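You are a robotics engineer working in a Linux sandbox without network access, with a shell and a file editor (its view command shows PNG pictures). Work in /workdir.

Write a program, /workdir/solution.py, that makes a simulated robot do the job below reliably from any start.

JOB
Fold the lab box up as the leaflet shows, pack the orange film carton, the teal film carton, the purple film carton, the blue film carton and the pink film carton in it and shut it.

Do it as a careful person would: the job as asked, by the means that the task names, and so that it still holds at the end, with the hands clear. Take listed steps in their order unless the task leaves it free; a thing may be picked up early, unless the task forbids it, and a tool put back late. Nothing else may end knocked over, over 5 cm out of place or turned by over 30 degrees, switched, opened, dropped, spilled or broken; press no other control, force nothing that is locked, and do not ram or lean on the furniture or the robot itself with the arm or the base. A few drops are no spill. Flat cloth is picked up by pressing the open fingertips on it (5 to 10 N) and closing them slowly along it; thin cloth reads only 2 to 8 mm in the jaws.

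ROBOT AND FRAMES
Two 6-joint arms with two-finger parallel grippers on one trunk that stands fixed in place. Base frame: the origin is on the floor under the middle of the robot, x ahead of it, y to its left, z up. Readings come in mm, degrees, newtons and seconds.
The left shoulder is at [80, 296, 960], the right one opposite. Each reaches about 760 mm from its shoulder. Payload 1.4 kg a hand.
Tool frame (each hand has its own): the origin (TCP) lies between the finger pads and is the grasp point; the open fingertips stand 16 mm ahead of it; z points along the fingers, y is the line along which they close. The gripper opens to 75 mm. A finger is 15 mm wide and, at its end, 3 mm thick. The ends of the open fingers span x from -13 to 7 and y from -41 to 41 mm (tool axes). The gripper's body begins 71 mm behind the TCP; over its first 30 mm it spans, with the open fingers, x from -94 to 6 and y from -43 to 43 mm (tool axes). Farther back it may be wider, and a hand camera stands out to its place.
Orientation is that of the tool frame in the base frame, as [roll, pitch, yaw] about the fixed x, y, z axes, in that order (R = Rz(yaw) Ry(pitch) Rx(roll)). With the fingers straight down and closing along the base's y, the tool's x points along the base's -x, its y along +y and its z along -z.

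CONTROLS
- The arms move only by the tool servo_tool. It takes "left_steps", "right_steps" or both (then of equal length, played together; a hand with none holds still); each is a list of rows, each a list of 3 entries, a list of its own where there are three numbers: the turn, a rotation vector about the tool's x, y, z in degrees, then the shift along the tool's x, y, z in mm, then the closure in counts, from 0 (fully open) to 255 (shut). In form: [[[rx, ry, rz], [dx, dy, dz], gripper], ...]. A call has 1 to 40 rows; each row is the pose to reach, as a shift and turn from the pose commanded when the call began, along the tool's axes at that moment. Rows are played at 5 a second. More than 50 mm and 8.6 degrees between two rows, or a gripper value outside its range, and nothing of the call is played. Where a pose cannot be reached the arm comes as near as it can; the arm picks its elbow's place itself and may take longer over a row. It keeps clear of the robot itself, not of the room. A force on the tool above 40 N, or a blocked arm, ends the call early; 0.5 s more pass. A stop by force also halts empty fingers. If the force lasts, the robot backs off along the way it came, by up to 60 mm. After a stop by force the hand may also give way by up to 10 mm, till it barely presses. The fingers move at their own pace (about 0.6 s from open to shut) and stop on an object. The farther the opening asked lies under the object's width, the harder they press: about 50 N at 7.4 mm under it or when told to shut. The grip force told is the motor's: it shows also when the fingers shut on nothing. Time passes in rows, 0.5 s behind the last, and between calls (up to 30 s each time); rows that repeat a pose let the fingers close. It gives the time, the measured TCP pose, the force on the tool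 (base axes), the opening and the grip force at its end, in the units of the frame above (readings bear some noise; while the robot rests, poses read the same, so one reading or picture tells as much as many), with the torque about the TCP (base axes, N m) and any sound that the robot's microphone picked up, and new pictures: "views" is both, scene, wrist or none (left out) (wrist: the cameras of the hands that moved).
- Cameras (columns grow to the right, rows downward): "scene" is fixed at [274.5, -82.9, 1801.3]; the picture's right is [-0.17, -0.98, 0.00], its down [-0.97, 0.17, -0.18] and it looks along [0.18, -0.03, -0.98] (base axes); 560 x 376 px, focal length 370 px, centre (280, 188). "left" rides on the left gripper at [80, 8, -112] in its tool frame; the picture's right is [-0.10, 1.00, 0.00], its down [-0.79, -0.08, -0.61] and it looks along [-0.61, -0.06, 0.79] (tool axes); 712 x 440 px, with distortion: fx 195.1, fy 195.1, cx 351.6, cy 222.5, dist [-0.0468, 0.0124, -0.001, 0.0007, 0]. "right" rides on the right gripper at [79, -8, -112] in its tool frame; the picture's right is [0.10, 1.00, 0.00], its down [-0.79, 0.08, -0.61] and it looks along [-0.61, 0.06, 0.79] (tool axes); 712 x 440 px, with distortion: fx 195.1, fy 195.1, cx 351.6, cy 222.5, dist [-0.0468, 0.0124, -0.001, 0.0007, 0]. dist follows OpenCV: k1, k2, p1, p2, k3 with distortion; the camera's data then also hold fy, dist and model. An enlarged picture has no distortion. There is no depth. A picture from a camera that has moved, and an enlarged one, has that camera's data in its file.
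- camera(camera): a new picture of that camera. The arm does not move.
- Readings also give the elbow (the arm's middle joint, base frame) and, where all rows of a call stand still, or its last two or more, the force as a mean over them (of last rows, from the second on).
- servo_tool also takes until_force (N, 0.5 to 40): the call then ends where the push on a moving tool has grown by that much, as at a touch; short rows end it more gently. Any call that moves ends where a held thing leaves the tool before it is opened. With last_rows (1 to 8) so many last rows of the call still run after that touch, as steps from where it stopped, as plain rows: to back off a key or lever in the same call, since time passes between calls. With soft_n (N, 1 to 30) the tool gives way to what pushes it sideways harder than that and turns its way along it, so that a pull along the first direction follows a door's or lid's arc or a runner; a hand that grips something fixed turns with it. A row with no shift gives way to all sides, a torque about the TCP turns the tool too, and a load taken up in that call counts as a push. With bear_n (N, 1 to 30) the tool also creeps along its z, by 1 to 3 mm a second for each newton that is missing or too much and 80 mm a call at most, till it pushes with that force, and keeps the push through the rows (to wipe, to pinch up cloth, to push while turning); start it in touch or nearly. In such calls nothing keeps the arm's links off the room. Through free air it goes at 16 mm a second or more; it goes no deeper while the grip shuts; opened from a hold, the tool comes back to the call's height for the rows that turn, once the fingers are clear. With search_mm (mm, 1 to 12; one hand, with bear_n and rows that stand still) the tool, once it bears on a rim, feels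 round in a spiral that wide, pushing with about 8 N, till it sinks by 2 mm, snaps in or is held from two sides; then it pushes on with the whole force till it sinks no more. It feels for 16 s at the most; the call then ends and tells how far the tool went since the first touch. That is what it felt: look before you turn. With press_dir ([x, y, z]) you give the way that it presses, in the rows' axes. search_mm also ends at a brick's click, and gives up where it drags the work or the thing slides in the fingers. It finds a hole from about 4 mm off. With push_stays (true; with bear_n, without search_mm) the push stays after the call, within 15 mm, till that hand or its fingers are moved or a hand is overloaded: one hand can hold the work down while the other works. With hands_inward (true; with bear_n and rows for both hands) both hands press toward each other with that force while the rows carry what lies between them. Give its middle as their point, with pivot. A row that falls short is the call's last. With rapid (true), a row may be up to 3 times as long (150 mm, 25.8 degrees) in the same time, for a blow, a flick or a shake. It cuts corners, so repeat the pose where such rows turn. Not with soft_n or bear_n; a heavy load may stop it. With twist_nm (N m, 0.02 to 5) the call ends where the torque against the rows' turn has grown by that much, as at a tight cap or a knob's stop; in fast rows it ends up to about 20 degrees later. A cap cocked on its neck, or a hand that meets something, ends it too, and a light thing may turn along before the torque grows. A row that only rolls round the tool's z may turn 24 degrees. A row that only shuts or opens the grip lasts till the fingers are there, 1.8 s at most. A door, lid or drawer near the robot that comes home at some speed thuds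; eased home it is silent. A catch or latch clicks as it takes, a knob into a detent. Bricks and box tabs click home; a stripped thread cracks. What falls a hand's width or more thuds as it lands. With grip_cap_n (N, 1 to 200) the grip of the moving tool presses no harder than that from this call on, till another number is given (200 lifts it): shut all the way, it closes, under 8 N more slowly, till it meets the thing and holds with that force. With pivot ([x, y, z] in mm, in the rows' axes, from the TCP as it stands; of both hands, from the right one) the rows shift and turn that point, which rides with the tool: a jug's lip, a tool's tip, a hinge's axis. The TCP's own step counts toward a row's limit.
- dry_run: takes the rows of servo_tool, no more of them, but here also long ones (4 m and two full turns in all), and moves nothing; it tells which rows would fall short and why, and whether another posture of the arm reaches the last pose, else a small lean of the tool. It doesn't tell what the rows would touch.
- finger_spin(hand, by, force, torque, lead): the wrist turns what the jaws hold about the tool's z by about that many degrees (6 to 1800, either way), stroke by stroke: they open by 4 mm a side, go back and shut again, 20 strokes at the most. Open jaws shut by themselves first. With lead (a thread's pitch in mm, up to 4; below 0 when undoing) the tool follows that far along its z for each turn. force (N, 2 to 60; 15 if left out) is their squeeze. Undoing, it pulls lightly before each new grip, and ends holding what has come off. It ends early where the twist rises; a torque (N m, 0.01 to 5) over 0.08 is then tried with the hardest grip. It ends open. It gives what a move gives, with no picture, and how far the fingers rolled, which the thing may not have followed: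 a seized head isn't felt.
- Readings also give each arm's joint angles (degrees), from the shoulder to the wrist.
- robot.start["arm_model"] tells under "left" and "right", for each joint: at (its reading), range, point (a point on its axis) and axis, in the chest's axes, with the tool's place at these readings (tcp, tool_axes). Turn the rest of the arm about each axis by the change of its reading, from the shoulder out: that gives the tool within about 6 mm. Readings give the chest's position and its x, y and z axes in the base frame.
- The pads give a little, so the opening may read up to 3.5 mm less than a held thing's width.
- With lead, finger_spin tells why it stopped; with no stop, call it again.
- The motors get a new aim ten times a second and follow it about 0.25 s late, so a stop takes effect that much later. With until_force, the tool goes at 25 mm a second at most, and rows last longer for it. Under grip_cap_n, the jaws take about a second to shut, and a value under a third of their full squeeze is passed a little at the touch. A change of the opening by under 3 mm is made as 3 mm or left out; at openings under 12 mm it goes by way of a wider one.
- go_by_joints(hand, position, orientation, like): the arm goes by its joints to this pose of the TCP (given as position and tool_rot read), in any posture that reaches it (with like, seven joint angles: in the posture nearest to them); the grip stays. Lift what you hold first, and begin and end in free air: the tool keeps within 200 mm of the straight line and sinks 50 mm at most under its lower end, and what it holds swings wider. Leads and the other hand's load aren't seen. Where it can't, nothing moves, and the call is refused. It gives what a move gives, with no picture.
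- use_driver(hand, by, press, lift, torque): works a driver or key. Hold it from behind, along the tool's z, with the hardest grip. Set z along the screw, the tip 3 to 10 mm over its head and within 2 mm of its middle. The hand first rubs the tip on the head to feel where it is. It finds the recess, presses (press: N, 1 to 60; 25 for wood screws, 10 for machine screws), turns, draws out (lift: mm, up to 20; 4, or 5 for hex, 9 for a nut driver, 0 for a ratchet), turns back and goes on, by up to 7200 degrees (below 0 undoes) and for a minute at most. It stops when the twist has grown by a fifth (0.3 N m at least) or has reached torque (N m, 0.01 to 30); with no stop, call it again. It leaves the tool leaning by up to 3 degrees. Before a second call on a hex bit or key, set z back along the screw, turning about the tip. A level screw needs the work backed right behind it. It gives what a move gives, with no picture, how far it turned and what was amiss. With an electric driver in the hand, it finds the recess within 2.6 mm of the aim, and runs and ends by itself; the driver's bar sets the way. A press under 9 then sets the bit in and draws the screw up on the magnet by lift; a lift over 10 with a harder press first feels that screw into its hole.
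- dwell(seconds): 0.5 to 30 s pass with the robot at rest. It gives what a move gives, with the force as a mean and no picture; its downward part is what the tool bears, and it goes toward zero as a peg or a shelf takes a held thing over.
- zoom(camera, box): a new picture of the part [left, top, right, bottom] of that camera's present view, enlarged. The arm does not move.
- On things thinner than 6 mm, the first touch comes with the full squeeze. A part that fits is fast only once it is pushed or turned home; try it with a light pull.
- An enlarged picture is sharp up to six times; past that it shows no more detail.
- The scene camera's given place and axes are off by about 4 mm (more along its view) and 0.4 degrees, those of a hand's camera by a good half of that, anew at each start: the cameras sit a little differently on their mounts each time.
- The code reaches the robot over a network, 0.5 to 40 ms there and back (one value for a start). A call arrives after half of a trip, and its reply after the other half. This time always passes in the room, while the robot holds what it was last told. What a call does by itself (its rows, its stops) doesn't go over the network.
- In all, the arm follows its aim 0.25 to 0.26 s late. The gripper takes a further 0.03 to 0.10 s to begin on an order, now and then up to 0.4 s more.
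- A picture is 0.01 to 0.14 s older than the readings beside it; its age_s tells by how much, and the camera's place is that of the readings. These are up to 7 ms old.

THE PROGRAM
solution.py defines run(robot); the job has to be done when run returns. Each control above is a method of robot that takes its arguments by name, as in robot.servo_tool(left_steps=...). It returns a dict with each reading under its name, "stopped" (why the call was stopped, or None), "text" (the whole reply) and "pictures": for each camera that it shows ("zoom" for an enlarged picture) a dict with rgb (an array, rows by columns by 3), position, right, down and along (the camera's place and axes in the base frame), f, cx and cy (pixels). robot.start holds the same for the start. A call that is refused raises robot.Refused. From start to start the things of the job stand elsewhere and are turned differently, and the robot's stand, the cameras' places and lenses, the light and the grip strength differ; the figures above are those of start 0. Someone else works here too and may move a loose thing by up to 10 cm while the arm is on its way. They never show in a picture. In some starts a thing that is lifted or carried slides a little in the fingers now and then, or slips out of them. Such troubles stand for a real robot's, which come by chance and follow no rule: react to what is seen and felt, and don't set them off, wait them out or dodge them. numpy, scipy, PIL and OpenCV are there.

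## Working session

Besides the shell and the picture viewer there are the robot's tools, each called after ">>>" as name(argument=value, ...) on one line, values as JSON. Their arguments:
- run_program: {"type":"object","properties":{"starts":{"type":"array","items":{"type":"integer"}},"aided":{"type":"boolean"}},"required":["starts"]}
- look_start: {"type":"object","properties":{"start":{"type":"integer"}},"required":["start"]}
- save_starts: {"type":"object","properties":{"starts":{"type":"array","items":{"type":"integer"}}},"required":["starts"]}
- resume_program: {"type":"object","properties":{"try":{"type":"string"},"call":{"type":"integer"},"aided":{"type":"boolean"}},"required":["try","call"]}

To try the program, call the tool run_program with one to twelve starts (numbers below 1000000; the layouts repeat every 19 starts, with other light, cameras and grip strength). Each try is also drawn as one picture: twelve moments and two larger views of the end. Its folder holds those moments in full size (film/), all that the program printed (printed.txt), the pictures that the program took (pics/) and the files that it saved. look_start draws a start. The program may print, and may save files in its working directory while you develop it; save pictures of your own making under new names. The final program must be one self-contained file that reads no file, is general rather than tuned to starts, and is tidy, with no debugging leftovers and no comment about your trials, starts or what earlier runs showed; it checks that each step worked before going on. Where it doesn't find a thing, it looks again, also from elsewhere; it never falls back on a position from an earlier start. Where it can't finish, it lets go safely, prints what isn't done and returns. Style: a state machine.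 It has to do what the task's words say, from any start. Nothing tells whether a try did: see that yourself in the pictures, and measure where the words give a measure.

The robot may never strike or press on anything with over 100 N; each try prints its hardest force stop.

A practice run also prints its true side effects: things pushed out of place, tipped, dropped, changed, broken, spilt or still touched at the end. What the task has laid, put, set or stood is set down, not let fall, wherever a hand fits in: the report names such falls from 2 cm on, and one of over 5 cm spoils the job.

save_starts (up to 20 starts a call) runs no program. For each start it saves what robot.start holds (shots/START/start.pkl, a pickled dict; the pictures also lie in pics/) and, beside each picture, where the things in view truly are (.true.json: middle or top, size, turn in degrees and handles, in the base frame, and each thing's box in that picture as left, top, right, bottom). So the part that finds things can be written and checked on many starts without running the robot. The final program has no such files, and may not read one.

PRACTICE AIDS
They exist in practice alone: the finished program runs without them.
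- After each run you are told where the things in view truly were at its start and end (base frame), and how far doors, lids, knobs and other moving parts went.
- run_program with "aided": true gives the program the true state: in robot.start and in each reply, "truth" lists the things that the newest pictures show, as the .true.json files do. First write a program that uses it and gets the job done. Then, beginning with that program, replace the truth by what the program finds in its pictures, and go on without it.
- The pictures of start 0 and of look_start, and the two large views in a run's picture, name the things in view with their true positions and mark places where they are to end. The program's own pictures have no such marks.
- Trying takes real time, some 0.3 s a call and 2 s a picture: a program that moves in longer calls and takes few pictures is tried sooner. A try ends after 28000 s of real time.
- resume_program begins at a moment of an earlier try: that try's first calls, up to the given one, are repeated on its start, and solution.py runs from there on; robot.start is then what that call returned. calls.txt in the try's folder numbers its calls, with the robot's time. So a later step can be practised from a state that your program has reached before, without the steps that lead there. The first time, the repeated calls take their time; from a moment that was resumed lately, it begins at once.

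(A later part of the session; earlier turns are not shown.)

```bash
cd /workdir && cat src/a_geom.py src/c_picture.py src/f_motion.py
```

```text
from contextlib import suppress
from itertools import islice, product

import numpy as np
import cv2
from scipy.ndimage import binary_opening
from scipy.optimize import least_squares
from scipy.spatial import ConvexHull
from scipy.spatial.transform import Rotation

TABLE = 740.0
HANDS = ("left", "right")
SIDE = {"left": 1, "right": -1}


# ---------------------------------------------------------------- poses and arm kinematics

def rot(axis, degrees):
    c, s = np.cos(np.radians(degrees)), np.sin(np.radians(degrees))
    return np.array({"x": [[1, 0, 0], [0, c, -s], [0, s, c]],
                     "y": [[c, 0, s], [0, 1, 0], [-s, 0, c]],
                     "z": [[c, -s, 0], [s, c, 0], [0, 0, 1]]}[axis], float)


def pose(rotation=np.eye(3), position=(0, 0, 0)):
    T = np.eye(4)
    T[:3, :3], T[:3, 3] = rotation, position
    return T


def shift(x, y, z):
    return pose(position=(x, y, z))


def inverse(T):
    return pose(T[:3, :3].T, -T[:3, :3].T @ T[:3, 3])


def apply(T, points):
    return np.asarray(points, float) @ T[:3, :3].T + T[:3, 3]


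def turn_of(rotation):
    """Rotation vector in degrees."""
    return Rotation.from_matrix(rotation).as_rotvec(degrees=True)


def turned(vector):
    return cv2.Rodrigues(np.radians(np.asarray(vector, float)))[0]


def blend(A, B, s):
    rotation = A[:3, :3] @ turned(s * turn_of(A[:3, :3].T @ B[:3, :3]))
    return pose(rotation, (1 - s) * A[:3, 3] + s * B[:3, 3])


def unit(v):
    v = np.asarray(v, float)
    return v / np.linalg.norm(v, axis=-1, keepdims=True)


def wrap(degrees, period=360):
    return (degrees + period / 2) % period - period / 2


def yaw_of(T):
    return np.degrees(np.arctan2(T[1, 0], T[0, 0]))


DOWN = np.diag([-1.0, 1.0, -1.0])
SHOULDER, UPPER_ARM, FOREARM, ELBOW_SET, WRIST, HAND, FINGER_SET = 20, 264, 245, 60, 74.2, 166.1, 44
JOINT_RANGE = np.array([[-148, 173], [-88, 118], [2, 175], [-88, 88], [2, 178], [-118, 118]], float)
NO_ERROR = np.zeros(9)   # an arm's errors: by how much each joint angle and the base's place differ from the readings


def other_hand(hand):
    return "right" if hand == "left" else "left"


def arm_base(hand):
    return np.array([60.0, 300.0 * SIDE[hand], 960.0])


def chain(hand, q, error=NO_ERROR):
    """The tool's pose, and a point and the axis of each joint."""
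    s, q = SIDE[hand], q + error[:6]
    links = [("z", -s, q[0], (SHOULDER, 0, 0)), ("y", 1, q[1], (0, 0, UPPER_ARM)),
             ("y", 1, q[2], (-ELBOW_SET, 0, FOREARM)), ("y", 1, q[3], (0, 0, WRIST)),
             ("x", -s, q[4] - 90, (0, 0, 0)), ("z", -s, q[5], (FINGER_SET, 0, HAND))]
    R, p, points, axes = np.eye(3), arm_base(hand) + error[6:], [], []
    for axis, sign, angle, link in links:
        points.append(p)
        axes.append(sign * R[:, "xyz".index(axis)])
        R = R @ rot(axis, sign * angle)
        p = p + R @ link
    return pose(R, p), np.array(points), np.array(axes)


def forward(hand, q, error=NO_ERROR):
    return chain(hand, q, error)[0]


def droop(hand, q):
    """Degrees by which each joint gives under the arm's weight, unseen by its motor."""
    T, points, axes = chain(hand, q)
    return -np.cross(axes, (T[:3, 3] + points[4]) / 2 - points)[:, 2] / 300 * (0, 0.7, 0.5, 1.3, 1.0, 0)


def joints_for(hand, T, error=NO_ERROR):
    """Joint angles for a tool pose, and the margin in degrees to the nearest limit."""
    s = SIDE[hand]
    wrist = apply(T, (-FINGER_SET, 0, -HAND)) - arm_base(hand) - error[6:]
    heading = np.degrees(np.arctan2(wrist[1], wrist[0]))
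    M = rot("z", -heading) @ T[:3, :3]
    pitch = np.arctan2(M[0, 2], M[2, 2])
    lean = np.degrees(-np.arcsin(np.clip(M[1, 2], -1, 1)))
    roll = np.degrees(np.arctan2(M[1, 0], M[1, 1]))
    out = np.hypot(wrist[0], wrist[1]) - SHOULDER - WRIST * np.sin(pitch)
    up = wrist[2] - WRIST * np.cos(pitch)
    fore = np.hypot(FOREARM, ELBOW_SET)
    cosine = (out ** 2 + up ** 2 - UPPER_ARM ** 2 - fore ** 2) / (2 * UPPER_ARM * fore)
    bend = np.arccos(np.clip(cosine, -1, 1))
    q2 = np.arctan2(out, up) - np.arctan2(fore * np.sin(bend), UPPER_ARM + fore * np.cos(bend))
    q3 = bend + np.arctan2(ELBOW_SET, FOREARM)
    q = np.array([-s * heading, np.degrees(q2), np.degrees(q3), wrap(np.degrees(pitch - q2 - q3)),
                  90 - s * lean, -s * roll]) - error[:6]
    stretch = np.degrees(bend) - 12 - 200 * max(cosine - 1, 0)
    return q, min((q - JOINT_RANGE[:, 0]).min(), (JOINT_RANGE[:, 1] - q).min(), stretch)


# ---------------------------------------------------------------- pictures

class Picture:
    """A picture with its lens. `place` is the camera's pose as the robot reports it."""

    def __init__(self, data):
        self.rgb = np.asarray(data["rgb"], np.float32)
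        self.height, self.width = self.rgb.shape[:2]
        self.focal = np.array([data["f"], data.get("fy") or data["f"]], float)
        self.centre = np.array([data["cx"], data["cy"]], float) - 0.5
        self.lens = np.zeros(5) if data.get("dist") is None else np.array(data["dist"], float)
        axes = np.column_stack([data["right"], data["down"], data["along"]])
        self.place = pose(Rotation.from_matrix(axes).as_matrix(), data["position"])

    def project(self, points):
        """Pixels of points given in the camera's frame."""
        depth = np.maximum(points[..., 2], 1.0)
        x, y = points[..., 0] / depth, points[..., 1] / depth
        k1, k2, p1, p2, k3 = self.lens
        r = np.minimum(x * x + y * y, 9)
        gain = 1 + r * (k1 + r * (k2 + r * k3))
        bent = np.stack([x * gain + 2 * p1 * x * y + p2 * (r + 2 * x * x),
                         y * gain + p1 * (r + 2 * y * y) + 2 * p2 * x * y], -1)
        return np.clip(bent * self.focal + self.centre, -9999, 9999)

    def rays(self, pixels):
        matrix = np.array([[self.focal[0], 0, self.centre[0]], [0, self.focal[1], self.centre[1]], [0, 0, 1]])
        flat = cv2.undistortPoints(np.asarray(pixels, float).reshape(-1, 1, 2), matrix, self.lens)[:, 0]
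        return unit(np.column_stack([flat, np.ones(len(flat))]))

    def holds(self, pixels, border=3):
        return ((pixels > border) & (pixels < np.array([self.width, self.height]) - 1 - border)).all(-1)


def sample(image, pixels):
    flat = np.asarray(pixels, np.float32).reshape(-1, 2)
    padded = np.resize(flat, (-(-len(flat) // 256), 256, 2))
    values = cv2.remap(image, padded, None, cv2.INTER_LINEAR, borderMode=cv2.BORDER_REPLICATE)
    return values.reshape(-1, *image.shape[2:])[:len(flat)].reshape(*np.shape(pixels)[:-1], *image.shape[2:])


# ---------------------------------------------------------------- moving the soft arms

STIFFNESS = np.array([80, 80, 80, 10, 10, 10.0])          # N m per radian
STICTION = np.array([0.42, 1.05, 0.78, 0.6, 0.62, 0.6])   # degrees by which a joint trails its command
SAG = np.array([0, 0.17, 0.11, 0.03, 0, 0])
TIP = (0, 0, 16)
WIDEST = 75


class Trouble(Exception):
    """A step did not go as it should."""


def tilt(hand, lean=0.0, yaw=0.0, pitch=0.0):
    """A turn from straight down, mirrored for the right hand. A lean points the fingers towards
    the other hand's side, a pitch points them ahead."""
    return rot("y", -pitch) @ rot("x", -lean * SIDE[hand]) @ rot("z", yaw * SIDE[hand])


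class Aim:
    """Where a hand is to be: its point `at` on `place` of a frame, turned from straight down by `turn`,
    with the fingers at `opening` and that point pushing with `force`."""

    def __init__(self, frame, place, turn, opening, at=TIP, force=(0, 0, 0)):
        rotation = frame[:3, :3] @ turn @ DOWN
        self.at, self.opening = np.array(at, float), opening
        self.pose = pose(rotation, apply(frame, place) - rotation @ self.at)
        self.force = frame[:3, :3] @ np.array(force, float)

    @staticmethod
    def of(T, opening, at=TIP, force=(0, 0, 0)):
        return Aim(np.eye(4), apply(T, at), T[:3, :3] @ DOWN, opening, at, force)

    def rows_from(self, start, pace):
        way = np.linalg.norm(apply(self.pose, self.at) - apply(start.pose, self.at))
        turn = np.linalg.norm(turn_of(start.pose[:3, :3].T @ self.pose[:3, :3]))
        push = np.abs(self.force - start.force) / (1.5, 1.5, 6)
        return int(np.ceil(max(1, way / pace, turn / min(pace / 2, 8), *push) - 0.01))

    def part_from(self, start, s):
        pivot = shift(*self.at)
        T = blend(start.pose @ pivot, self.pose @ pivot, s) @ inverse(pivot)
        return Aim.of(T, self.opening, (1 - s) * start.at + s * self.at, (1 - s) * start.force + s * self.force)


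class Arm:
    def __init__(self, hand, reply):
        self.hand = hand
        self.error = NO_ERROR
        self.heading = np.zeros(6)   # the way each joint last went
        self.read(reply)
        self.forget_command()
        self.mount = inverse(self.reading) @ Picture(reply["pictures"][hand]).place

    def read(self, reply):
        def get(name):
            return reply[f"{self.hand}_{name}"]
        self.reading = pose(Rotation.from_euler("xyz", get("tool_rot"), degrees=True).as_matrix(), get("position"))
        self.joints = np.delete(get("joint angles"), 2)
        self.joints = self.joints + droop(self.hand, self.joints)
        self.opening, self.grip, self.force = get("opening"), get("grip_force"), np.array(get("contact_force"))

    @property
    def pose(self):
        return forward(self.hand, self.joints, self.error)

    def reaches(self, T, margin=3):
        return joints_for(self.hand, T, self.error)[1] > margin

    def raised(self, T, height):
        """A pose lifted till the fingertips are that high over the table, and drawn in till the arm reaches it."""
        T = shift(0, 0, max(TABLE + height - apply(T, TIP)[2], 0)) @ T
        inward = unit((arm_base(self.hand) - T[:3, 3]) * (1, 1, 0))
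        poses = (shift(*(inward * way)) @ T for way in range(0, 200, 4))
        return next((U for U in poses if self.reaches(U, 2)), T)

    def forget_command(self):
        self.command, self.aim = self.reading, Aim.of(self.pose, self.opening)

    def commands(self, aims):
        """The poses to command so that friction, sag and load leave the hand at these aims."""
        last = self.joints
        for aim in aims:
            q = joints_for(self.hand, aim.pose, self.error)[0]
            self.heading = np.clip(self.heading + (q - last) / 0.03, -1, 1)
            T, points, axes = chain(self.hand, q)
            torque = np.cross(axes, apply(T, aim.at) - points) @ aim.force / 1000
            lead = STICTION * self.heading - SAG - droop(self.hand, q) + np.degrees(torque / STIFFNESS)
            last = q
            yield forward(self.hand, np.clip(q + lead, JOINT_RANGE[:, 0] + 1.5, JOINT_RANGE[:, 1] - 1.5))


class Rig:
    """The robot's controls, in terms of aims."""

    def __init__(self, robot):
        self.robot, self.clicks = robot, 0
        self.arms = {hand: Arm(hand, robot.start) for hand in HANDS}

    def call(self, control, **arguments):
        try:
            reply = getattr(self.robot, control)(**arguments)
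        except self.robot.Refused as refusal:
            raise Trouble(f"{control} was refused: {refusal}")
        if "left_position" in reply:
            self.clicks += sum(line.count("click") for line in reply["text"].splitlines() if line.startswith("heard"))
            for arm in self.arms.values():
                arm.read(reply)
        return reply

    def jump(self, hand, T):
        """Go through free air by the joints. This also sets the commanded pose, which drifts, anew."""
        angles = Rotation.from_matrix(T[:3, :3]).as_euler("xyz", degrees=True)
        reply = self.call("go_by_joints", hand=hand, position=T[:3, 3].tolist(), orientation=angles.tolist())
        self.arms[hand].forget_command()
        if reply["stopped"]:
            raise Trouble(reply["stopped"])
        self.arms[hand].command = T

    def travel(self, hand, aim, height=90):
        """Rise to a height over the table, swing across and come down on an aim in free air."""
        arm = self.arms[hand]
        start, end = (arm.raised(a.pose, height) for a in (arm.aim, aim))
        first, last = (joints_for(hand, T, arm.error)[0] for T in (start, end))
        count = int(np.linalg.norm(last - first) / 6) + 2
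        swing = [forward(hand, q, arm.error) for q in np.linspace(first, last, count)]
        if arm.aim.force.any():
            self.move(hand, Aim.of(arm.aim.pose, arm.aim.opening))
        self.move(hand, Aim.of(start, arm.aim.opening), *[Aim.of(T, aim.opening) for T in swing[1:]], aim, pace=30)
        self.jump(hand, arm.command)
        arm.aim = aim

    def rest(self, hand, height=90):
        aim = Aim(np.eye(4), (320, 300 * SIDE[hand], TABLE + 190), np.eye(3), 40)
        if not np.allclose(aim.pose, self.arms[hand].aim.pose, atol=0.5):
            self.travel(hand, aim, height)

    def set_jaws(self, hand, opening, rows=4, **options):
        aim = self.arms[hand].aim
        self.move(hand, *[Aim.of(aim.pose, opening, aim.at, aim.force)] * rows, **options)

    def move(self, hand, *aims, pace=25, **options):
        self.move_together({hand: aims}, pace, **options)

    def move_together(self, paths, pace=25, **options):
        """Lead hands through equally many aims, by at most `pace` mm a row."""
        dense, last = {hand: [] for hand in paths}, {hand: self.arms[hand].aim for hand in paths}
        for aims in zip(*paths.values()):
            count = max(aim.rows_from(last[hand], pace) for hand, aim in zip(paths, aims))
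            for hand, aim in zip(paths, aims):
                dense[hand] += [aim.part_from(last[hand], (k + 1) / count) for k in range(count)]
                last[hand] = aim
        poses = {hand: [self.arms[hand].command, *self.arms[hand].commands(dense[hand])] for hand in paths}
        rows = []
        for k, aims in enumerate(zip(*dense.values())):
            steps = [inverse(p[k]) @ p[k + 1] for p in poses.values()]
            count = 1 + int(max(max(np.linalg.norm(D[:3, 3]) / 48, np.linalg.norm(turn_of(D[:3, :3])) / 8.4)
                                for D in steps))
            rows += [{hand: (blend(poses[hand][k], poses[hand][k + 1], (i + 1) / count), aim)
                      for hand, aim in zip(paths, aims)} for i in range(count)]
        for first in range(0, len(rows), 40):
            self.play(rows[first:first + 40], options)

    def play(self, rows, options):
        steps = {}
        for hand in rows[0]:
            origin = inverse(self.arms[hand].command)
            steps[hand + "_steps"] = [
                [turn_of((origin @ T)[:3, :3]).tolist(), (origin @ T)[:3, 3].tolist(),
                 int(np.clip(round(255 * (1 - aim.opening / WIDEST)), 0, 255))]
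                for T, aim in (row[hand] for row in rows)]
        reply = self.call("servo_tool", **steps, **options)
        for hand, (T, aim) in rows[-1].items():
            self.arms[hand].command, self.arms[hand].aim = T, aim
        if reply["stopped"]:
            for arm in self.arms.values():
                arm.forget_command()
            raise Trouble(reply["stopped"])
        for hand, (T, aim) in rows[-1].items():
            if f"{hand} hand out of reach" in reply["text"]:
                self.arms[hand].forget_command()
                if np.linalg.norm((self.arms[hand].pose - aim.pose)[:3, 3]) > 20:
                    raise Trouble("a pose was out of reach")

    def wait(self, seconds):
        self.call("dwell", seconds=seconds)

    def picture(self, camera):
        return Picture(self.call("camera", camera=camera)["pictures"][camera])
```

```bash
cd /workdir && cat src/g_sight.py src/dev0.py src/dev1.py; cat lg; cat tools/env.py
```

```text
# ---------------------------------------------------------------- top views of the table

CELL = 4.0
GRID = np.dstack(np.broadcast_arrays(*np.meshgrid(np.arange(100, 760, CELL), np.arange(-520, 560, CELL)), TABLE))


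def top_view(view, state):
    """For each cell of the table's grid: its pixel in a view, and whether the view shows it."""
    camera = view.camera(state)
    pixels = view.picture.project(apply(inverse(camera), GRID))
    shown = view.picture.holds(pixels) & (unit(GRID - camera[:3, 3])[..., 2] < -0.3)
    shown[shown] = first_hit(view.hands(state), camera[:3, 3], GRID[shown]) > 1
    return pixels, shown


def footprint(shapes, corner=GRID[0, 0], size=GRID.shape[:2]):
    """The cells under the convex hulls of sets of points."""
    cells = np.zeros(size, np.uint8)
    for points in shapes:
        cv2.fillConvexPoly(cells, cv2.convexHull(np.int32(np.round((np.array(points)[:, :2] - corner[:2]) / CELL))), 1)
    return cells > 0


def widened(cells, distance):
    return cv2.distanceTransform(np.uint8(~cells), cv2.DIST_L2, 5) * CELL <= distance


def seek_box(view, state, yaws):
    """x, y and yaw at which the box best covers the warm colours of a top view."""
    pixels, shown = top_view(view, state)
    warmth, eye = sample(view.features[..., 0].copy(), pixels), view.camera(state)[:3, 3]
    card = np.float32(shown * (np.clip((warmth - np.percentile(warmth[shown], 25)) / 0.12, 0, 1) - 0.5))
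    found, trial = [], state.copy()
    for yaw in yaws:
        trial[PLACE][2] = yaw
        shadows = [eye + (corners - eye) * (TABLE - eye[2]) / np.minimum(corners[:, 2:] - eye[2], -20)
                   for corners in panel_corners(trial)]
        shape = footprint(shadows, state[PLACE] - 100 * CELL, (201, 201))
        pattern = np.float32(shape - 2.0 * (widened(shape, 24) & ~widened(shape, 5)))
        match = cv2.filter2D(card, -1, pattern, borderType=cv2.BORDER_CONSTANT)
        found.append((match.max(), *GRID.reshape(-1, 3)[match.argmax(), :2], yaw))
    return max(found)[1:]


class TableMap:
    """Where the table's top is free, and points on what else stands there, such as the boards at its back."""

    BOARD_SLOPE = np.tan(np.radians(62))

    def __init__(self, views, blank, cartons):
        """`blank` and `cartons` list the corners of what is known to lie on the table."""
        contrast, count = np.zeros((2, *GRID.shape[:2]))
        solids = np.array([solid(corners, 9) for corners in cartons])
        for view, state in views:
            pixels, shown = top_view(view, state)
            shown[shown] = first_hit(solids, view.camera(state)[:3, 3], GRID[shown]) > 1
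            shown = ~widened(~shown | footprint(blank), 12)
            light = np.log(sample(cv2.GaussianBlur(view.picture.rgb, (0, 0), 0.8), pixels) + 8)
            contrast += shown * cv2.morphologyEx(light, cv2.MORPH_GRADIENT, np.ones((3, 3))).max(-1)
            count += shown
        self.seen, self.edges = count > 0, contrast > 0.11 * count
        x, y = GRID[..., 0], GRID[..., 1]
        rightmost = np.vstack(cartons)[:, 1].min()
        off_right, off_near = self.past_line(-y, x - 500, 250, -rightmost - 15), self.past_line(-x, y, 300, -300)
        off = (y < rightmost if off_right is None else off_right > 0) | (x < 250 if off_near is None else off_near > 0)
        heights = np.zeros_like(x)
        for middle in range(-300, 450, 60):
            past = self.past_line(x, y - middle, 120, 530)
            if past is not None:
                board = (past > 0) & (np.abs(y - middle) < 120)
                foot = binary_opening((self.edges & (np.abs(past - CELL) < 2 * CELL)).any(1), np.ones(9))[:, None]
                off, heights = off | board, np.maximum(heights, board * foot * (past - CELL) * self.BOARD_SLOPE)
        clutter = (contrast > 0.4 * count + 0.2) & ~widened(off, 20) & ~widened(footprint(blank + cartons), 35)
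        self.free = ~widened(off, 6) & ~widened(clutter, 14) & (x > 245)
        heights = np.maximum(heights, 70 * ~widened(~clutter, 12))
        self.obstacles = np.dstack([x, y, TABLE + heights])[::2, ::2][((heights > 0) & (heights < 330))[::2, ::2]]

    def past_line(self, outward, along, span, start):
        """How far each cell lies past the first straight edge that runs across `outward`; None without one."""
        lines = []
        for slope in np.linspace(-0.12, 0.12, 17):
            past = outward + slope * along - start
            cells = self.seen & (np.abs(along) < span) & (past > 0)
            steps = np.int32(past[cells] / CELL)
            shares = np.bincount(steps, self.edges[cells]) / np.maximum(np.bincount(steps), span / CELL)
            lines += [(step - 10 * shares[step], slope, step) for step in np.flatnonzero(shares > 0.75)]
        if not lines:
            return None
        _, slope, step = min(lines)
        return outward + slope * along - start - step * CELL


# ---------------------------------------------------------------- keeping track of the box

PLAY_SPREAD = np.array([0.15, 0.15, 0.2, 0.4, 0.4, 0.4])


def usual_errors(hand):
    """Mean and covariance of an arm's lasting errors. They turn the hand by some degrees,
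    but at the arm's home they hardly shift it."""
    T, points, axes = chain(hand, joints_for(hand, pose(DOWN, (350, 300 * SIDE[hand], 950)))[0])
    mixing = np.eye(9)
    mixing[6:, :6] = -np.radians(np.cross(axes, T[:3, 3] - points)).T
    mixing = mixing * (0.5, 0.5, 0.7, 3, 3, 3, 2, 1.5, 2.5)
    return np.array([0, -1, 0.7, -0.6, 0, 0, 3, 0, 0]), mixing @ mixing.T


class Sight:
    """What is known of the box and of the arms' errors: a Kalman filter on the hand cameras' pictures."""

    def __init__(self, rig):
        self.rig = rig
        self.state = np.zeros(ANGLES.stop)
        spreads = np.r_[NO_ERROR, PLAY_SPREAD, NO_ERROR, PLAY_SPREAD, 99, 99, 30, [0.05] * len(PANELS)]
        self.covariance = np.diag(spreads ** 2)
        for hand, part in OFFSET.items():
            self.state[part], self.covariance[part, part] = usual_errors(hand)
        self.postures = {hand: arm.joints for hand, arm in rig.arms.items()}

    @property
    def box(self):
        return on_table(*self.state[PLACE])

    @property
    def angles(self):
        return dict(zip(PANELS, self.state[ANGLES]))

    def doubt(self, part, spread):
        index = np.arange(ANGLES.stop)[part]
        self.covariance[index, index] += np.square(spread)

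    def expect(self, angles, spread=3.0):
        for name, angle in angles.items():
            self.state[ANGLE[name]] = angle
            self.covariance[ANGLE[name]] = self.covariance[:, ANGLE[name]] = 0
            self.doubt(ANGLE[name], spread)

    def view(self, hand):
        """Take a picture. What was learnt about the play in another posture fades."""
        view = BoxView(self.rig.picture(hand), hand, self.rig.arms)
        joints, play = self.rig.arms[hand].joints, PLAY[hand]
        kept = 0.85 * np.exp(-np.linalg.norm(joints - self.postures[hand]) / 60)
        self.postures[hand] = joints
        self.state[play] *= kept
        self.covariance[play] *= kept
        self.covariance[:, play] *= kept
        self.doubt(play, PLAY_SPREAD * np.sqrt(1 - kept ** 2))
        return view

    def fit(self, view, prior, moved, loose):
        """First the panels whose angles are known, then each loose one, then all together."""
        covariance = self.covariance.copy()
        covariance[PLACE, PLACE] += np.diag([moved, moved, moved / 3]) ** 2
        weight, firm = np.linalg.inv(covariance), ~CARRIES[[PANEL_NAMES.index(name) for name in loose]].any(0)
        unsure = moved > 9 or covariance.diagonal()[OFFSET[view.hand]][:6].max() > 0.6
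        state = view.refine(prior, prior, weight, (30, 18) * bool(unsure) + (9, 4.5, 2.5), firm)[0]
        for name, (low, high) in loose.items():
            state = view.sweep(state, name, low, high)
        state, information = view.refine(state, prior, weight, (2.5, 1.5))
        return (*view.agreement(state), state, information)

    def look(self, hand, loose=None, moved=3.0, turned_by=30):
        """Fit the box to a new picture. `loose` gives the range of each crease that was worked on, `moved` how far
        the box may have gone. If it is not about there, it is sought all over the table.
        Returns the view, or None if it does not show the box."""
        view, loose = self.view(hand), loose or {}
        for name, (low, high) in loose.items():
            self.expect({name: (low + high) / 2}, (high - low) / 2)
        fits = [self.fit(view, self.state, moved, loose)]
        if fits[0][0] < 0.7:
            elsewhere = self.state.copy()
            elsewhere[PLACE] = seek_box(view, elsewhere, elsewhere[PLACE][2] + np.arange(-turned_by, turned_by + 1, 5))
            fits.append(self.fit(view, elsewhere, 60, loose))
        share, count, state, information = max(fits, key=lambda fit: fit[0])
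        self.last = view, state
        if share < 0.55 or count < 20:
            return None
        self.state, self.covariance = state, np.linalg.inv(information)
        self.rig.arms[hand].error = state[OFFSET[hand]] + 0.6 * np.r_[state[PLAY[hand]], 0, 0, 0]
        return view

    def redone(self, view, state):
        """An earlier fit of the box at rest, with the arm's errors changed so that the box lies where it is now known to."""
        camera = self.box @ inverse(on_table(*state[PLACE])) @ view.camera(state)
        state = self.state.copy()
        state[PLAY[view.hand]] = (joints_for(view.hand, camera @ inverse(view.mount), state[OFFSET[view.hand]])[0]
                                  - view.postures[view.hand][0])
        return state

import pickle, time, sys, os, traceback, copy
np.set_printoptions(precision=1,suppress=True,linewidth=200)
LOG=open('log.txt','w');VERB=0;STOP=FROM=None;FATAL=True;PICKS=30
def log(*a): print(*a,file=LOG,flush=True)
NAMES={'left side':'far side','right side':'near side','front wall':'front','wall top':'rim','inner wall':'inner','back wall':'back','lid flap':'flap','lid':'lid','left lid wing':'far wing','right lid wing':'near wing','left front ear':'far front ear','right front ear':'near front ear','left back ear':'far back ear','right back ear':'near back ear'}
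def ab(n): return n if ' ' not in n else ''.join(w[0] for w in n.split()).upper()
class Spy:
    def __init__(s,robot): s.r=robot;s.start=robot.start;s.Refused=robot.Refused;s.n=0;s.t=0;s.ang={};s.things={};s.seen=[];s.G=np.eye(4);s.note(robot.start)
    def note(s,r):
        s.t=r.get('time_s',s.t)
        if r.get('truth'): s.seen=[NAMES[t['name'][8:]] for t in r['truth'] if t['name'][8:] in NAMES]
        for t in r.get('truth',[]):
            s.things[t['name']]=t
            if t['name'][8:] in NAMES: s.ang[NAMES[t['name'][8:]]]=t['now']
    def true(s,n):
        t=s.things.get(n if n=='lab box' else n+' film carton')
        return np.eye(4) if t is None else s.G@pose(rot('z',t['yaw']-180),t['centre'][:2]+[t['foot_top_z'][0]])
    def __getattr__(s,f):
        def call(**k):
            r=getattr(s.r,f)(**k);s.n+=1;s.note(r)
            for l in r['text'].split('\n'):
                if not l.startswith(('stops so','time','left_','right_','chest','left joints','right joints')) and f not in('camera','zoom','dry_run'): log('  TEXT',s.n,l.replace('the commanded pose is now the measured one','CPM').replace(', approached as far as the arm can','')[:170],where())
            return r
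        return call
def where(tb=None): return '>'.join(f.name for f in (tb or traceback.extract_stack()) if f.name not in('_run_module_as_main','_run_code','_run_module_code','run_path','run','<module>','move_together','play','call','w','where','<lambda>','main','move','dplay'))[-70:]
def brief(T,p=360): return np.r_[T[:3,3],wrap(yaw_of(T),p)].round().astype(int)
def wrapm(cls,name,after=None,before=None):
    f=getattr(cls,name)
    def w(self,*a,**k):
        if before: before(self,*a,**k)
        r=f(self,*a,**k)
        if after: after(self,r,*a,**k)
        return r
    setattr(cls,name,w)
def flat(o):
    if isinstance(o,(Job,Rig,Sight,Folder,Packer,Arm,Aim,TableMap)): return ('OBJ',type(o).__name__,{k:flat(v) for k,v in vars(o).items() if k not in('robot','last') and not(k in('rig','sight') and not isinstance(o,Job))})
    return {k:flat(v) for k,v in o.items()} if isinstance(o,dict) else o
def unflat(o):
    if isinstance(o,tuple) and len(o)==3 and isinstance(o[0],str) and o[0]=='OBJ':
        c=globals()[o[1]];x=c.__new__(c);vars(x).update({k:unflat(v) for k,v in o[2].items()});return x
    return {k:unflat(v) for k,v in o.items()} if isinstance(o,dict) else o
def save(tag,say=1):
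    pickle.dump((flat(JOB),{k:v for k,v in vars(S).items() if k not in('r','start','Refused')},tag),open('st_%d.pkl'%S.n,'wb'));tag and say and log('#',tag,S.n,'t=%d'%S.t)
def restore(f,robot):
    global S,JOB
    j,s,tag=pickle.load(open(f,'rb'));S=Spy(robot);vars(S).update(s);JOB=unflat(j);JOB.rig.robot=S
    for o in(JOB.sight,JOB.folder,JOB.packer): o.rig=JOB.rig
    JOB.folder.sight=JOB.packer.sight=JOB.sight;return tag
class Halt(Exception): pass
def overlay(view,state,k=2):
    im=cv2.resize(np.clip(255*(view.picture.rgb/np.percentile(view.picture.rgb,98))**.7,0,255).astype(np.uint8),None,fx=k,fy=k,interpolation=cv2.INTER_CUBIC)
    e=view.visible(state)
    if len(e[0]):
        u=view.locate(state,e[0])[1];g=view.strength(state,e,np.array([0.]))[:,0]
        for p,o,v in zip(u,e[1],g): cv2.circle(im,tuple(np.int32(((p+.5)*k-.5)*8)),7,((0,255,0) if o else (0,200,255)) if v>.4 else ((255,0,0) if o else (0,0,255)),-1,cv2.LINE_AA,3)
    return im
def packpic(p): return {**vars(p),'rgb':cv2.imencode('.png',p.rgb.astype(np.uint8))[1]}
def loadpic(d): p=Picture.__new__(Picture);vars(p).update(d);p.rgb=np.float32(cv2.imdecode(p.rgb,1));return p
def load_look(f):
    import types
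    d=pickle.load(open(f,'rb'))
    return BoxView(loadpic(d['p']),d['hand'],{h:types.SimpleNamespace(joints=q,opening=o,mount=d['mount']) for h,(q,o) in d['postures'].items()}),d
def instrument():
    pre={}
    def b(self,hand,*a,**k): pre.update(prior=self.state.copy(),cov=self.covariance.copy(),old=dict(self.postures),args=(a,k))
    def a(self,ok,hand,loose=None,*a,**k):
        view,state=self.last;loose=loose or {}
        pickle.dump(dict(pre,pic=0,p=packpic(view.picture),hand=hand,mount=view.mount,postures=view.postures,state=state,ang=dict(S.ang),seen=S.seen,things=S.things,G=S.G,where=where()),open('look_%d.pkl'%S.n,'wb'))
        g,n=view.agreement(state);d=brief(inverse(S.true('lab box'))@on_table(*state[PLACE]))[[0,1,3]]*bool(S.things)
        bad=['%s %.0f/%s'%(ab(k),state[ANGLE[k]],'%.0f'%S.ang[k] if k in S.seen else '?') for k in PANELS if k in loose or k in S.seen and abs(state[ANGLE[k]]-S.ang[k])>6 and k not in('rim','inner')]
        if VERB or bad or g<.7 or not ok or (abs(d).max()>6 and 'survey' not in where()): log('  look',S.n,hand[0],'' if ok else 'NO','%.2f'%g,n,d if abs(d).max()>3 else '',*bad)
    wrapm(Sight,'look',a,b)
    def enter(name):
        def f(self):
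            if name=='clear_space' and S.things and np.allclose(S.G,np.eye(4)): log(' box',(brief(self.sight.box)-brief(S.true('lab box')))[[0,1,3]],*[(brief(T)-brief(S.true(n)))[:2] for n,T in self.packer.cartons.items()]);S.G=shift(0,0,1e-3)
            save(name) if name!=pre.get('st') else save(name,0);pre['st']=name
            if name==STOP: raise Halt
        return f
    for n in 'clear_space place_blank lift_sides fold_sides fold_ears roll_front_wall square_back_ears crease_lid raise_back_wall pack shut'.split(): wrapm(Job,n,None,enter(n))
    def tr(self):
        e=sys.exc_info()[1];log('TROUBLE',S.n,e,where(traceback.extract_tb(e.__traceback__)) if e else '')
        if FATAL: raise Halt
    wrapm(Job,'withdraw',None,tr)
    wrapm(Folder,'lay_over',None,lambda s,n,t:log(' lay',ab(n),round(t)))
    wrapm(Folder,'swing_ear',None,lambda s,n,t:log(' ear',ab(n),round(t)))
    wrapm(Packer,'pick',lambda s,r,n,g:r is None and log('  -> no','%.1f'%s.rig.arms[g.hand].opening),lambda s,n,g:log(' pick',S.n,n,g.hand[0],'cost',g.cost,brief(s.cartons[n])))
    def put(s,r,h,n,held,lo,fin):
        if S.things: S.camera(camera=h)
        e=brief(inverse(fin)@S.true(n),180)*bool(S.things)
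        if not r or abs(e).max()>6: log('  put',S.n,r,brief(fin),e)
    wrapm(Packer,'put',put)
    def ih(s,r,h,n,held):
        a=s.rig.arms[h];pickle.dump(dict(p=packpic(pre['pic']),mount=a.mount,name=n,held=held,tool=a.pose,true=S.true(n),t=S.things.get(n+' film carton'),opening=a.opening),open('hand_%d.pkl'%S.n,'wb'))
        D=inverse(held)@r;e=brief(inverse(a.pose@r)@S.true(n),180)*bool(S.things)
        if abs(e).max()>7 or abs(D[:3,3]).max()>5 or S.things and S.things[n+' film carton']['tilt']>4: log('  held',S.n,D[:3,3],turn_of(D[:3,:3]).round(),*((brief(inverse(a.pose@r)@S.true(n),180),S.things[n+' film carton']['tilt']) if S.things else ()))
    def cv(s,r,h):
        a=s.rig.arms[h];pickle.dump(dict(p=packpic(r[0]),camera=r[1],tool=a.pose,opening=a.opening,things=S.things,G=S.G,cartons=s.cartons,where=where(),state=s.sight.state),open('cam_%d.pkl'%S.n,'wb'))
    wrapm(Packer,'camera_view',cv)
    def cap(s,*a):
        pre['picks']=pre.get('picks',0)+1
        if pre['picks']>PICKS: raise Halt
    wrapm(Packer,'pick',None,cap)
    wrapm(Rig,'picture',lambda s,r,c:pre.update(pic=r));wrapm(Packer,'in_hand',ih)
def run(robot):
    global S,JOB
    import glob;instrument()
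    try:
        if not FROM: S=Spy(robot);JOB=Job(S);JOB.run()
        else:
            f='/workdir/runs/%s/st_%s.pkl'%tuple(FROM.split('@'));tag=restore(f,robot);JOB.rig.wait(.5);go(tag)
    except Halt: pass
    except Exception as e: log('CRASH',repr(e)[:300],[(f.name,f.lineno) for f in traceback.extract_tb(e.__traceback__)][1:])
    if S.things: S.camera(camera='scene')
    log('END',S.n,'t=%d'%S.t,*['%s %.0f'%(ab(k),v) for k,v in S.ang.items() if abs(v)>2])
def go(tag): JOB.run(tag)
_S=pickle.load(open('/workdir/view/col.pkl','rb'))[0];_S[1]=(0,-44,0,-110,27);_S[:,4]=np.maximum(_S[:,4],2)
_I=_S[:,0].astype(int);_d=np.flatnonzero(_I==1);_J=np.r_[_I,_I[_d]+1];_X=_S[np.r_[np.arange(len(_I)),_d],1:]
def spheres(h,T,o):
    q=joints_for(h,T)[0];_,P,X=chain(h,q);s=SIDE[h]
    F=[T@np.diag([1,s,1,1.])]+[T@shift(0,k*o/2,0)@np.diag([1,k,1,1.]) for k in(1,-1)]
    z=T[:3,2];x=X[4]*-s;F.append(pose(np.c_[x,np.cross(z,x),z],P[4]))
    z=unit(P[4]-P[3]);F.append(pose(np.c_[x,np.cross(z,x),z],P[4]))
    z=unit(P[3]-P[2]);y=X[3];F.append(pose(np.c_[np.cross(y,z),y,z],P[3]));F=np.array(F)[_J]
    return np.einsum('kij,kj->ki',F[:,:3,:3],_X[:,:3])+F[:,:3,3]
def gap(a,b): return (np.linalg.norm(a[...,:,None,:]-b[...,None,:,:],axis=-1)-_X[:,3][:,None]-_X[:,3]).min()
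def bodygap(a):
    k=_J<5;a=a[k];r=_X[k,3]
    return min((np.hypot(np.maximum(a[:,0]-163,0),np.maximum(abs(a[:,2]-841)-21,0))-r).min(),(np.hypot(a[:,0]-60,abs(a[:,1])-300)-60-r)[_J[k]<3].min())
def loaded(h,T,F,at=(0,0,16)):
    q=joints_for(h,T)[0];U,pts,axs=chain(h,q);return forward(h,q+np.degrees(np.cross(axs,apply(U,at)-pts)@np.array(F)/1000/STIFFNESS))
def lowgap(a): return (a[:,2]-_X[:,3]-740)[(_J==0)|(_J>2)].min()

def check(B,L,R):
    """L,R: lists of (T in box frame, opening, force in box frame)"""
    out=[];S={}
    for h,P in zip(HANDS,(L,R)):
        Ts=[(U,o) for T,o,F in P for U in (B@T,loaded(h,B@T,B[:3,:3]@np.array(F,float)))]
        S[h]=np.array([spheres(h,U,o) for U,o in Ts])
        out+=[h[0],round(min(joints_for(h,U)[1] for U,o in Ts)),round(min(bodygap(a) for a in S[h])),round(min(lowgap(a) for a in S[h][::2]))]
    return out+['gap',round(gap(S['left'][:,None],S['right'][None]))]
_play=Rig.play
def dplay(self,rows,options):
    worst={}
    for row in rows[::2]+rows[-1:]:
        for k in (0,1):
            Ts={h:((row[h][0] if k else row[h][1].pose),row[h][1].opening) if h in row else ((a.command if k else a.pose),a.opening) for h,a in self.arms.items()}
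            Sp={h:spheres(h,*Ts[h]) for h in HANDS}
            v={'gap':gap(*Sp.values())-8,'body':min(bodygap(Sp[h]) for h in row)-5,'joint':min(joints_for(h,Ts[h][0])[1] for h in row)-2,'low':99 if k else min(lowgap(Sp[h]) for h in row)-15}
            for n in v: worst[n]=min(worst.get(n,99),v[n])
    bad={n:round(v) for n,v in worst.items() if v<(-7 if n=='gap' else -1)}
    if bad: log('  TIGHT',S.n+1,bad,where())
    return _play(self,rows,options)
Rig.play=dplay
def trace(fn,names,hands='l',cam='left'):
    """log after each move inside function fn"""
    def a(rig,r,*a,**k):
        w=where()
        if not any(f in w for f in fn.split()) or 'travel' in w: return
        S.camera(camera=cam);B=inverse(S.true('lab box'));o=[]
        for h in HANDS:
            if h[0] in hands: m=rig.arms[h];o+=[h[0],apply(B@m.aim.pose,m.aim.at).round().astype(int),apply(B@m.pose,m.aim.at).round().astype(int),'o%.0f'%m.opening,m.force.round().astype(int)]
        save(None);log('  ',S.n,[round(S.ang[n]) if n in S.seen else None for n in names],*o,brief(S.true('lab box'))[[0,1,3]])
    wrapm(Rig,'move_together',a)
#!/usr/bin/env python3
# ./lg [NNN|NNN_startK] [maxchars] [from-state]
import sys,glob,re,os,collections
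os.chdir('/workdir');n=sys.argv[1] if len(sys.argv)>1 and sys.argv[1]!='.' else sorted(os.listdir('runs'))[-1][:3]
cap=int(sys.argv[2]) if len(sys.argv)>2 else 1100
for d in sorted(glob.glob('runs/%s*'%n)):
    if '_' in n and not d.endswith(n): continue
    if not os.path.exists(d+'/log.txt'): print('==',d,'no log');continue
    o='';cnt=collections.Counter();on=len(sys.argv)<4;seen=collections.Counter()
    for l in open(d+'/log.txt'):
        l=re.sub(r'\s+',' ',l.strip()).replace('[ ','[');m=re.match(r'look \d+ . (0\.9\d|1\.00) \d+ ([A-Za-z].*)',l)
        if l.startswith('#'):
            if cnt: o+=' {'+', '.join('%s x%d'%kv for kv in cnt.items())+'}'
            cnt.clear();seen.clear()
            on=on or sys.argv[3] in l
        if not on: cnt.clear();continue
        l=l.replace('go>','').replace('the held thing left the tool; CPM','LEFT').replace('stopped in row','row')
        if l.startswith('TIGHT'): cnt['TIGHT '+'/'.join(re.findall(r"'(\w+)'",l))+' '+l.split()[-1].split('>')[-1]]+=1
        elif 'out of reach' in l and l.startswith('TEXT'): cnt[('MEET ' if 'meet' in l else 'reach ')+l.split()[-1].split('>')[-1]]+=1
        elif m:
            bad=[x for x in re.findall(r'(\w+) (-?\d+)/(-?\d+|\?)',m[2]) if x[2]!='?' and abs(int(x[1])-int(x[2]))>5]
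            o+=' '+(m[2] if bad or cap>3000 else '.')+(';' if bad or cap>3000 else '')
        elif re.match('(lay|ear) ',l): o+=' >'+l.split()[2]
        elif l.startswith('pick'): o+=' '+l.replace('cost ','c').replace(' 740','').replace('pick ','')+';'
        elif l.startswith('#'): o+='\n'+re.sub(r' t=\d+','',l)
        else:
            k=l.split()[0];seen[k]+=1
            if k=='look' and seen[k]>3 and cap<=3000: cnt['look']+=1
            else: o+=(' ' if l.startswith('->') else '\n')+l
    if cnt: o+=' {'+', '.join('%s x%d'%kv for kv in cnt.items())+'}'
    if len(o)>cap: o=o[:cap*2//5]+' …… '+o[-cap*3//5:]
    print('== '+d[5:]+o)
import os,glob;os.chdir('/tmp')
for f in sorted(glob.glob('/workdir/src/[a-z]_*.py'))+['/workdir/src/dev0.py','/workdir/src/dev1.py']: exec(open(f).read())
os.chdir('/workdir')
```

```bash
cd /workdir && cat src/b_model.py; cat tools/hand.py tools/ed.py; ls runs/105_start4 | tr '\n' ' '; ls shots | tr '\n' ' '; nproc; free -g
```

```text
# ---------------------------------------------------------------- the box
# Box frame: origin on the table under the middle of the floor panel, y towards the front wall,
# z up. "far" is the +x side, "near" the -x side. Outlines are those of the flat blank.

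CARD = 3.0
HALF_X, HALF_Y, WALL = 81.5, 76.5, 48.0
EAR_Y = 73.2


def mirrored(points):
    return [(-x, y) for x, y in points[::-1]]


def symmetric(points):
    return points + mirrored(points)


def build_panels():
    """name: (parent, point on the crease, crease direction, outline)"""
    inner = [(78, 131.6), (75.3, 176.8), (62.7, 176.8), (59.6, 179.8), (29.4, 179.8), (26.7, 176.8)]
    panels = {
        "floor": (None, (0, 0), (1, 0), symmetric([(81.5, -76.5), (81.5, 76.5)])),
        "front": ("floor", (0, 76.5), (1, 0), symmetric([(82.7, 76.5), (82.7, 124.6)])),
        "rim": ("front", (0, 124.6), (1, 0), symmetric([(78.3, 124.6), (78, 131.6)])),
        "inner": ("rim", (0, 131.6), (1, 0), symmetric(inner)),
        "back": ("floor", (0, -76.5), (-1, 0), symmetric([(81.3, -124.3), (81.3, -76.5)])),
        "lid": ("back", (0, -124.3), (-1, 0), symmetric([(77.3, -267.6), (77.3, -124.3)])),
        "flap": ("lid", (0, -267.6), (-1, 0), symmetric([(59.8, -306.7), (71.6, -267.6)])),
    }
    side = [(81.5, -73.2), (129.2, -73.2), (129.2, 73.2), (81.5, 73.2)]
    front_ear = [(85, 73.2), (127.1, 73.2), (127.1, 113), (117, 132.5), (85, 132.5)]
    back_ear = [(85, -128.1), (117, -128.1), (127.1, -108.6), (127.1, -73.2), (85, -73.2)]
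    wing = [(77.3, -260.3), (116.4, -244.5), (116.4, -174.8), (108.7, -159), (101, -147),
            (91.2, -136.7), (85, -132.5), (77.3, -131)]
    for name, s in (("far", 1), ("near", -1)):
        for part, parent, point, axis, outline in (
                ("side", "floor", (s * 81.5, 0), (0, -s), side),
                ("front ear", name + " side", (0, 73.2), (1, 0), front_ear),
                ("back ear", name + " side", (0, -73.2), (-1, 0), back_ear),
                ("wing", "lid", (s * 77.3, 0), (0, -s), wing)):
            panels[f"{name} {part}"] = (parent, point, axis, outline if s > 0 else mirrored(outline))
    return panels


PANELS = build_panels()
SLOTS = [[(x, 67.5), (x, 72.2), (x + 36.5, 72.2), (x + 36.5, 67.5)] for x in (-63, 26.5)]


def panel_poses(angles):
    """For each panel, the map from the flat blank to the box folded by these crease angles."""
    poses = {None: np.eye(4)}
    for name, (parent, point, axis, _) in PANELS.items():
        R, p = turned(np.array([*axis, 0]) * angles.get(name, 0.0)), np.array([*point, CARD / 2])
        poses[name] = poses[parent] @ pose(R, p - R @ p)
    return poses


def outline_edges():
    """Samples along the edges of all panels: point, direction, panel, and the crease it lies on (-1 if cut)."""
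    rows = []

    def add(a, b, z, panel, crease):
        a, b = np.array([*a, z], float), np.array([*b, z], float)
        count = int(np.linalg.norm(b - a) / 5 - 0.3)
        rows.extend((a + (b - a) * (k + 1) / (count + 1), unit(b - a), panel, crease) for k in range(count))

    for panel, (name, (_, _, _, outline)) in enumerate(PANELS.items()):
        for i, (a, b) in enumerate(zip(outline, outline[1:] + outline[:1])):
            creases = [k for k, (other, (parent, point, axis, _)) in enumerate(PANELS.items())
                       if parent and name in (other, parent)
                       and np.allclose(np.subtract([a, b], point) @ (axis[1], axis[0]), 0)]
            for z in (0, CARD):
                add(a, b, z, panel, creases[0] if creases else -1)
    for slot in SLOTS:
        for i in (1, 3):
            add(slot[i], slot[(i + 1) % 4], CARD, 0, -1)
    return tuple(np.array(column) for column in zip(*rows))


def solid(points, grow=0.0):
    """The planes that bound the convex hull of points, repeated to a fixed number."""
    planes = np.unique(ConvexHull(points).equations.round(4), axis=0) - (0, 0, 0, grow)
    return np.resize(planes, (12, 4))


def first_hit(solids, eye, points):
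    """How far along each ray from the eye it meets a solid: 1 is at the point, infinity nowhere."""
    planes = np.float32(solids).transpose(1, 0, 2)
    away = (planes[..., :3] @ np.float32(eye) + planes[..., 3])[..., None]
    rate = planes[..., :3] @ np.float32(points - eye).T + np.float32(1e-9)
    at = -away / rate
    enter, leave = np.where(rate < 0, at, 0).max(0), np.where(rate > 0, at, np.inf).min(0)
    return np.where((enter < leave) & (enter > 0), enter, np.inf).min(0)


PANEL_NAMES = list(PANELS)
EDGE_POINT, EDGE_DIRECTION, EDGE_PANEL, EDGE_CREASE = outline_edges()
PANEL_SOLIDS = np.array([solid([(x, y, z) for x, y in p[3] for z in (0, CARD)], -0.25) for p in PANELS.values()])


def carried_by(name):
    """The panels that turn with a crease."""
    return [name] + [n for child, p in PANELS.items() if p[0] == name for n in carried_by(child)]


CARRIES = np.array([[panel in carried_by(crease) for panel in PANELS] for crease in PANELS])


# ---------------------------------------------------------------- the hand's shape

FINGER = [(x, y, z) for xs, thick, z in (((7, -8), 3.5, 16), ((9, -45), 19, -21), ((10, -94), 32, -66))
          for x in xs for y in (0, thick)]
FINGER_SOLID = solid(FINGER, 2)
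PALM_SOLID = solid([(x, y, z) for x in (-94, 14) for y in (-56, 56) for z in (-58, -200)])
CAMERA_SOLID = solid([(x, y, z) for x in (0, 112) for y in (-24, 24) for z in (-100, -145)])


def any_inside(solids, points, margin=0.0):
    return ((solids[..., :3] @ points.T + solids[..., 3:]).max(1) < margin).any()


def hand_solids(T, opening, with_camera):
    fingers = [FINGER_SOLID @ np.diag([1, s, 1, 1]) @ shift(0, -s * opening / 2, 0) for s in (1, -1)]
    return np.array(fingers + [PALM_SOLID] + [CAMERA_SOLID] * with_camera) @ inverse(T)
exec(open('/workdir/tools/env.py').read())
ims=[]
for f in sorted(glob.glob('runs/%s*/hand_*.pkl'%sys.argv[1]),key=lambda f:(f.split('/')[1],int(f.split('_')[-1][:-4]))):
    d=pickle.load(open(f,'rb'));p=loadpic(d['p']);n=d['name'];held=d['held']
    fits=[fit_carton(p,d['mount'],n,r,lambda q:pose(rot('y',q[2]),(q[0],0,q[1]))@held,[(.1,.1,1)]) for _,r in colour_patches(p,n)[-1:]]
    like,T=fits[0];D=inverse(held)@T
    print(f[9:-4],n,'%.2f'%like,D[:3,3],turn_of(D[:3,:3])[1].round(),brief(inverse(d['tool']@T)@d['true'],180),d['t'] and d['t']['tilt'])
    im=cv2.resize(np.clip(255*(p.rgb/np.percentile(p.rgb,98))**.7,0,255).astype(np.uint8),None,fx=1.3,fy=1.3)
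    for u in p.project(apply(inverse(d['mount'])@T,CUBE*CARTONS[n][0])): cv2.circle(im,tuple(np.int32(u*1.3+.5)),2,(0,255,0),-1)
    ims.append(im[170:410,385:535,::-1])
while len(ims)%8: ims.append(ims[0]*0)
cv2.imwrite('view/m.png',np.vstack([np.hstack(ims[i:i+8]) for i in range(0,len(ims),8)]))
def sub(f,a,b):
    s=open('/workdir/src/'+f).read();assert a in s,(f,a);open('/workdir/src/'+f,'w').write(s.replace(a,b))
def cut(f,a,z,b):
    s=open('/workdir/src/'+f).read();i=s.index(a);j=s.index(z,i+1) if z else len(s);open('/workdir/src/'+f,'w').write(s[:i]+b+s[j:])
calls.txt cam_100.pkl cam_103.pkl cam_106.pkl cam_109.pkl cam_112.pkl cam_115.pkl cam_118.pkl cam_121.pkl cam_124.pkl cam_69.pkl cam_88.pkl cam_95.pkl film film.png hand_74.pkl hand_77.pkl log.txt look_17.pkl look_20.pkl look_23.pkl look_26.pkl look_29.pkl look_32.pkl look_37.pkl look_49.pkl look_5.pkl look_52.pkl look_55.pkl look_58.pkl look_61.pkl look_64.pkl pics printed.txt solution.py st_100.pkl st_103.pkl st_106.pkl st_109.pkl st_112.pkl st_115.pkl st_118.pkl st_121.pkl st_124.pkl st_66.pkl st_85.pkl st_92.pkl st_95.pkl 0 1 10 11 12 13 14 15 16 17 18 2 3 4 5 6 7 8 9 2
               total        used        free      shared  buff/cache   available
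Mem:               3           0           3           0           0           3
Swap:              0           0           0
```

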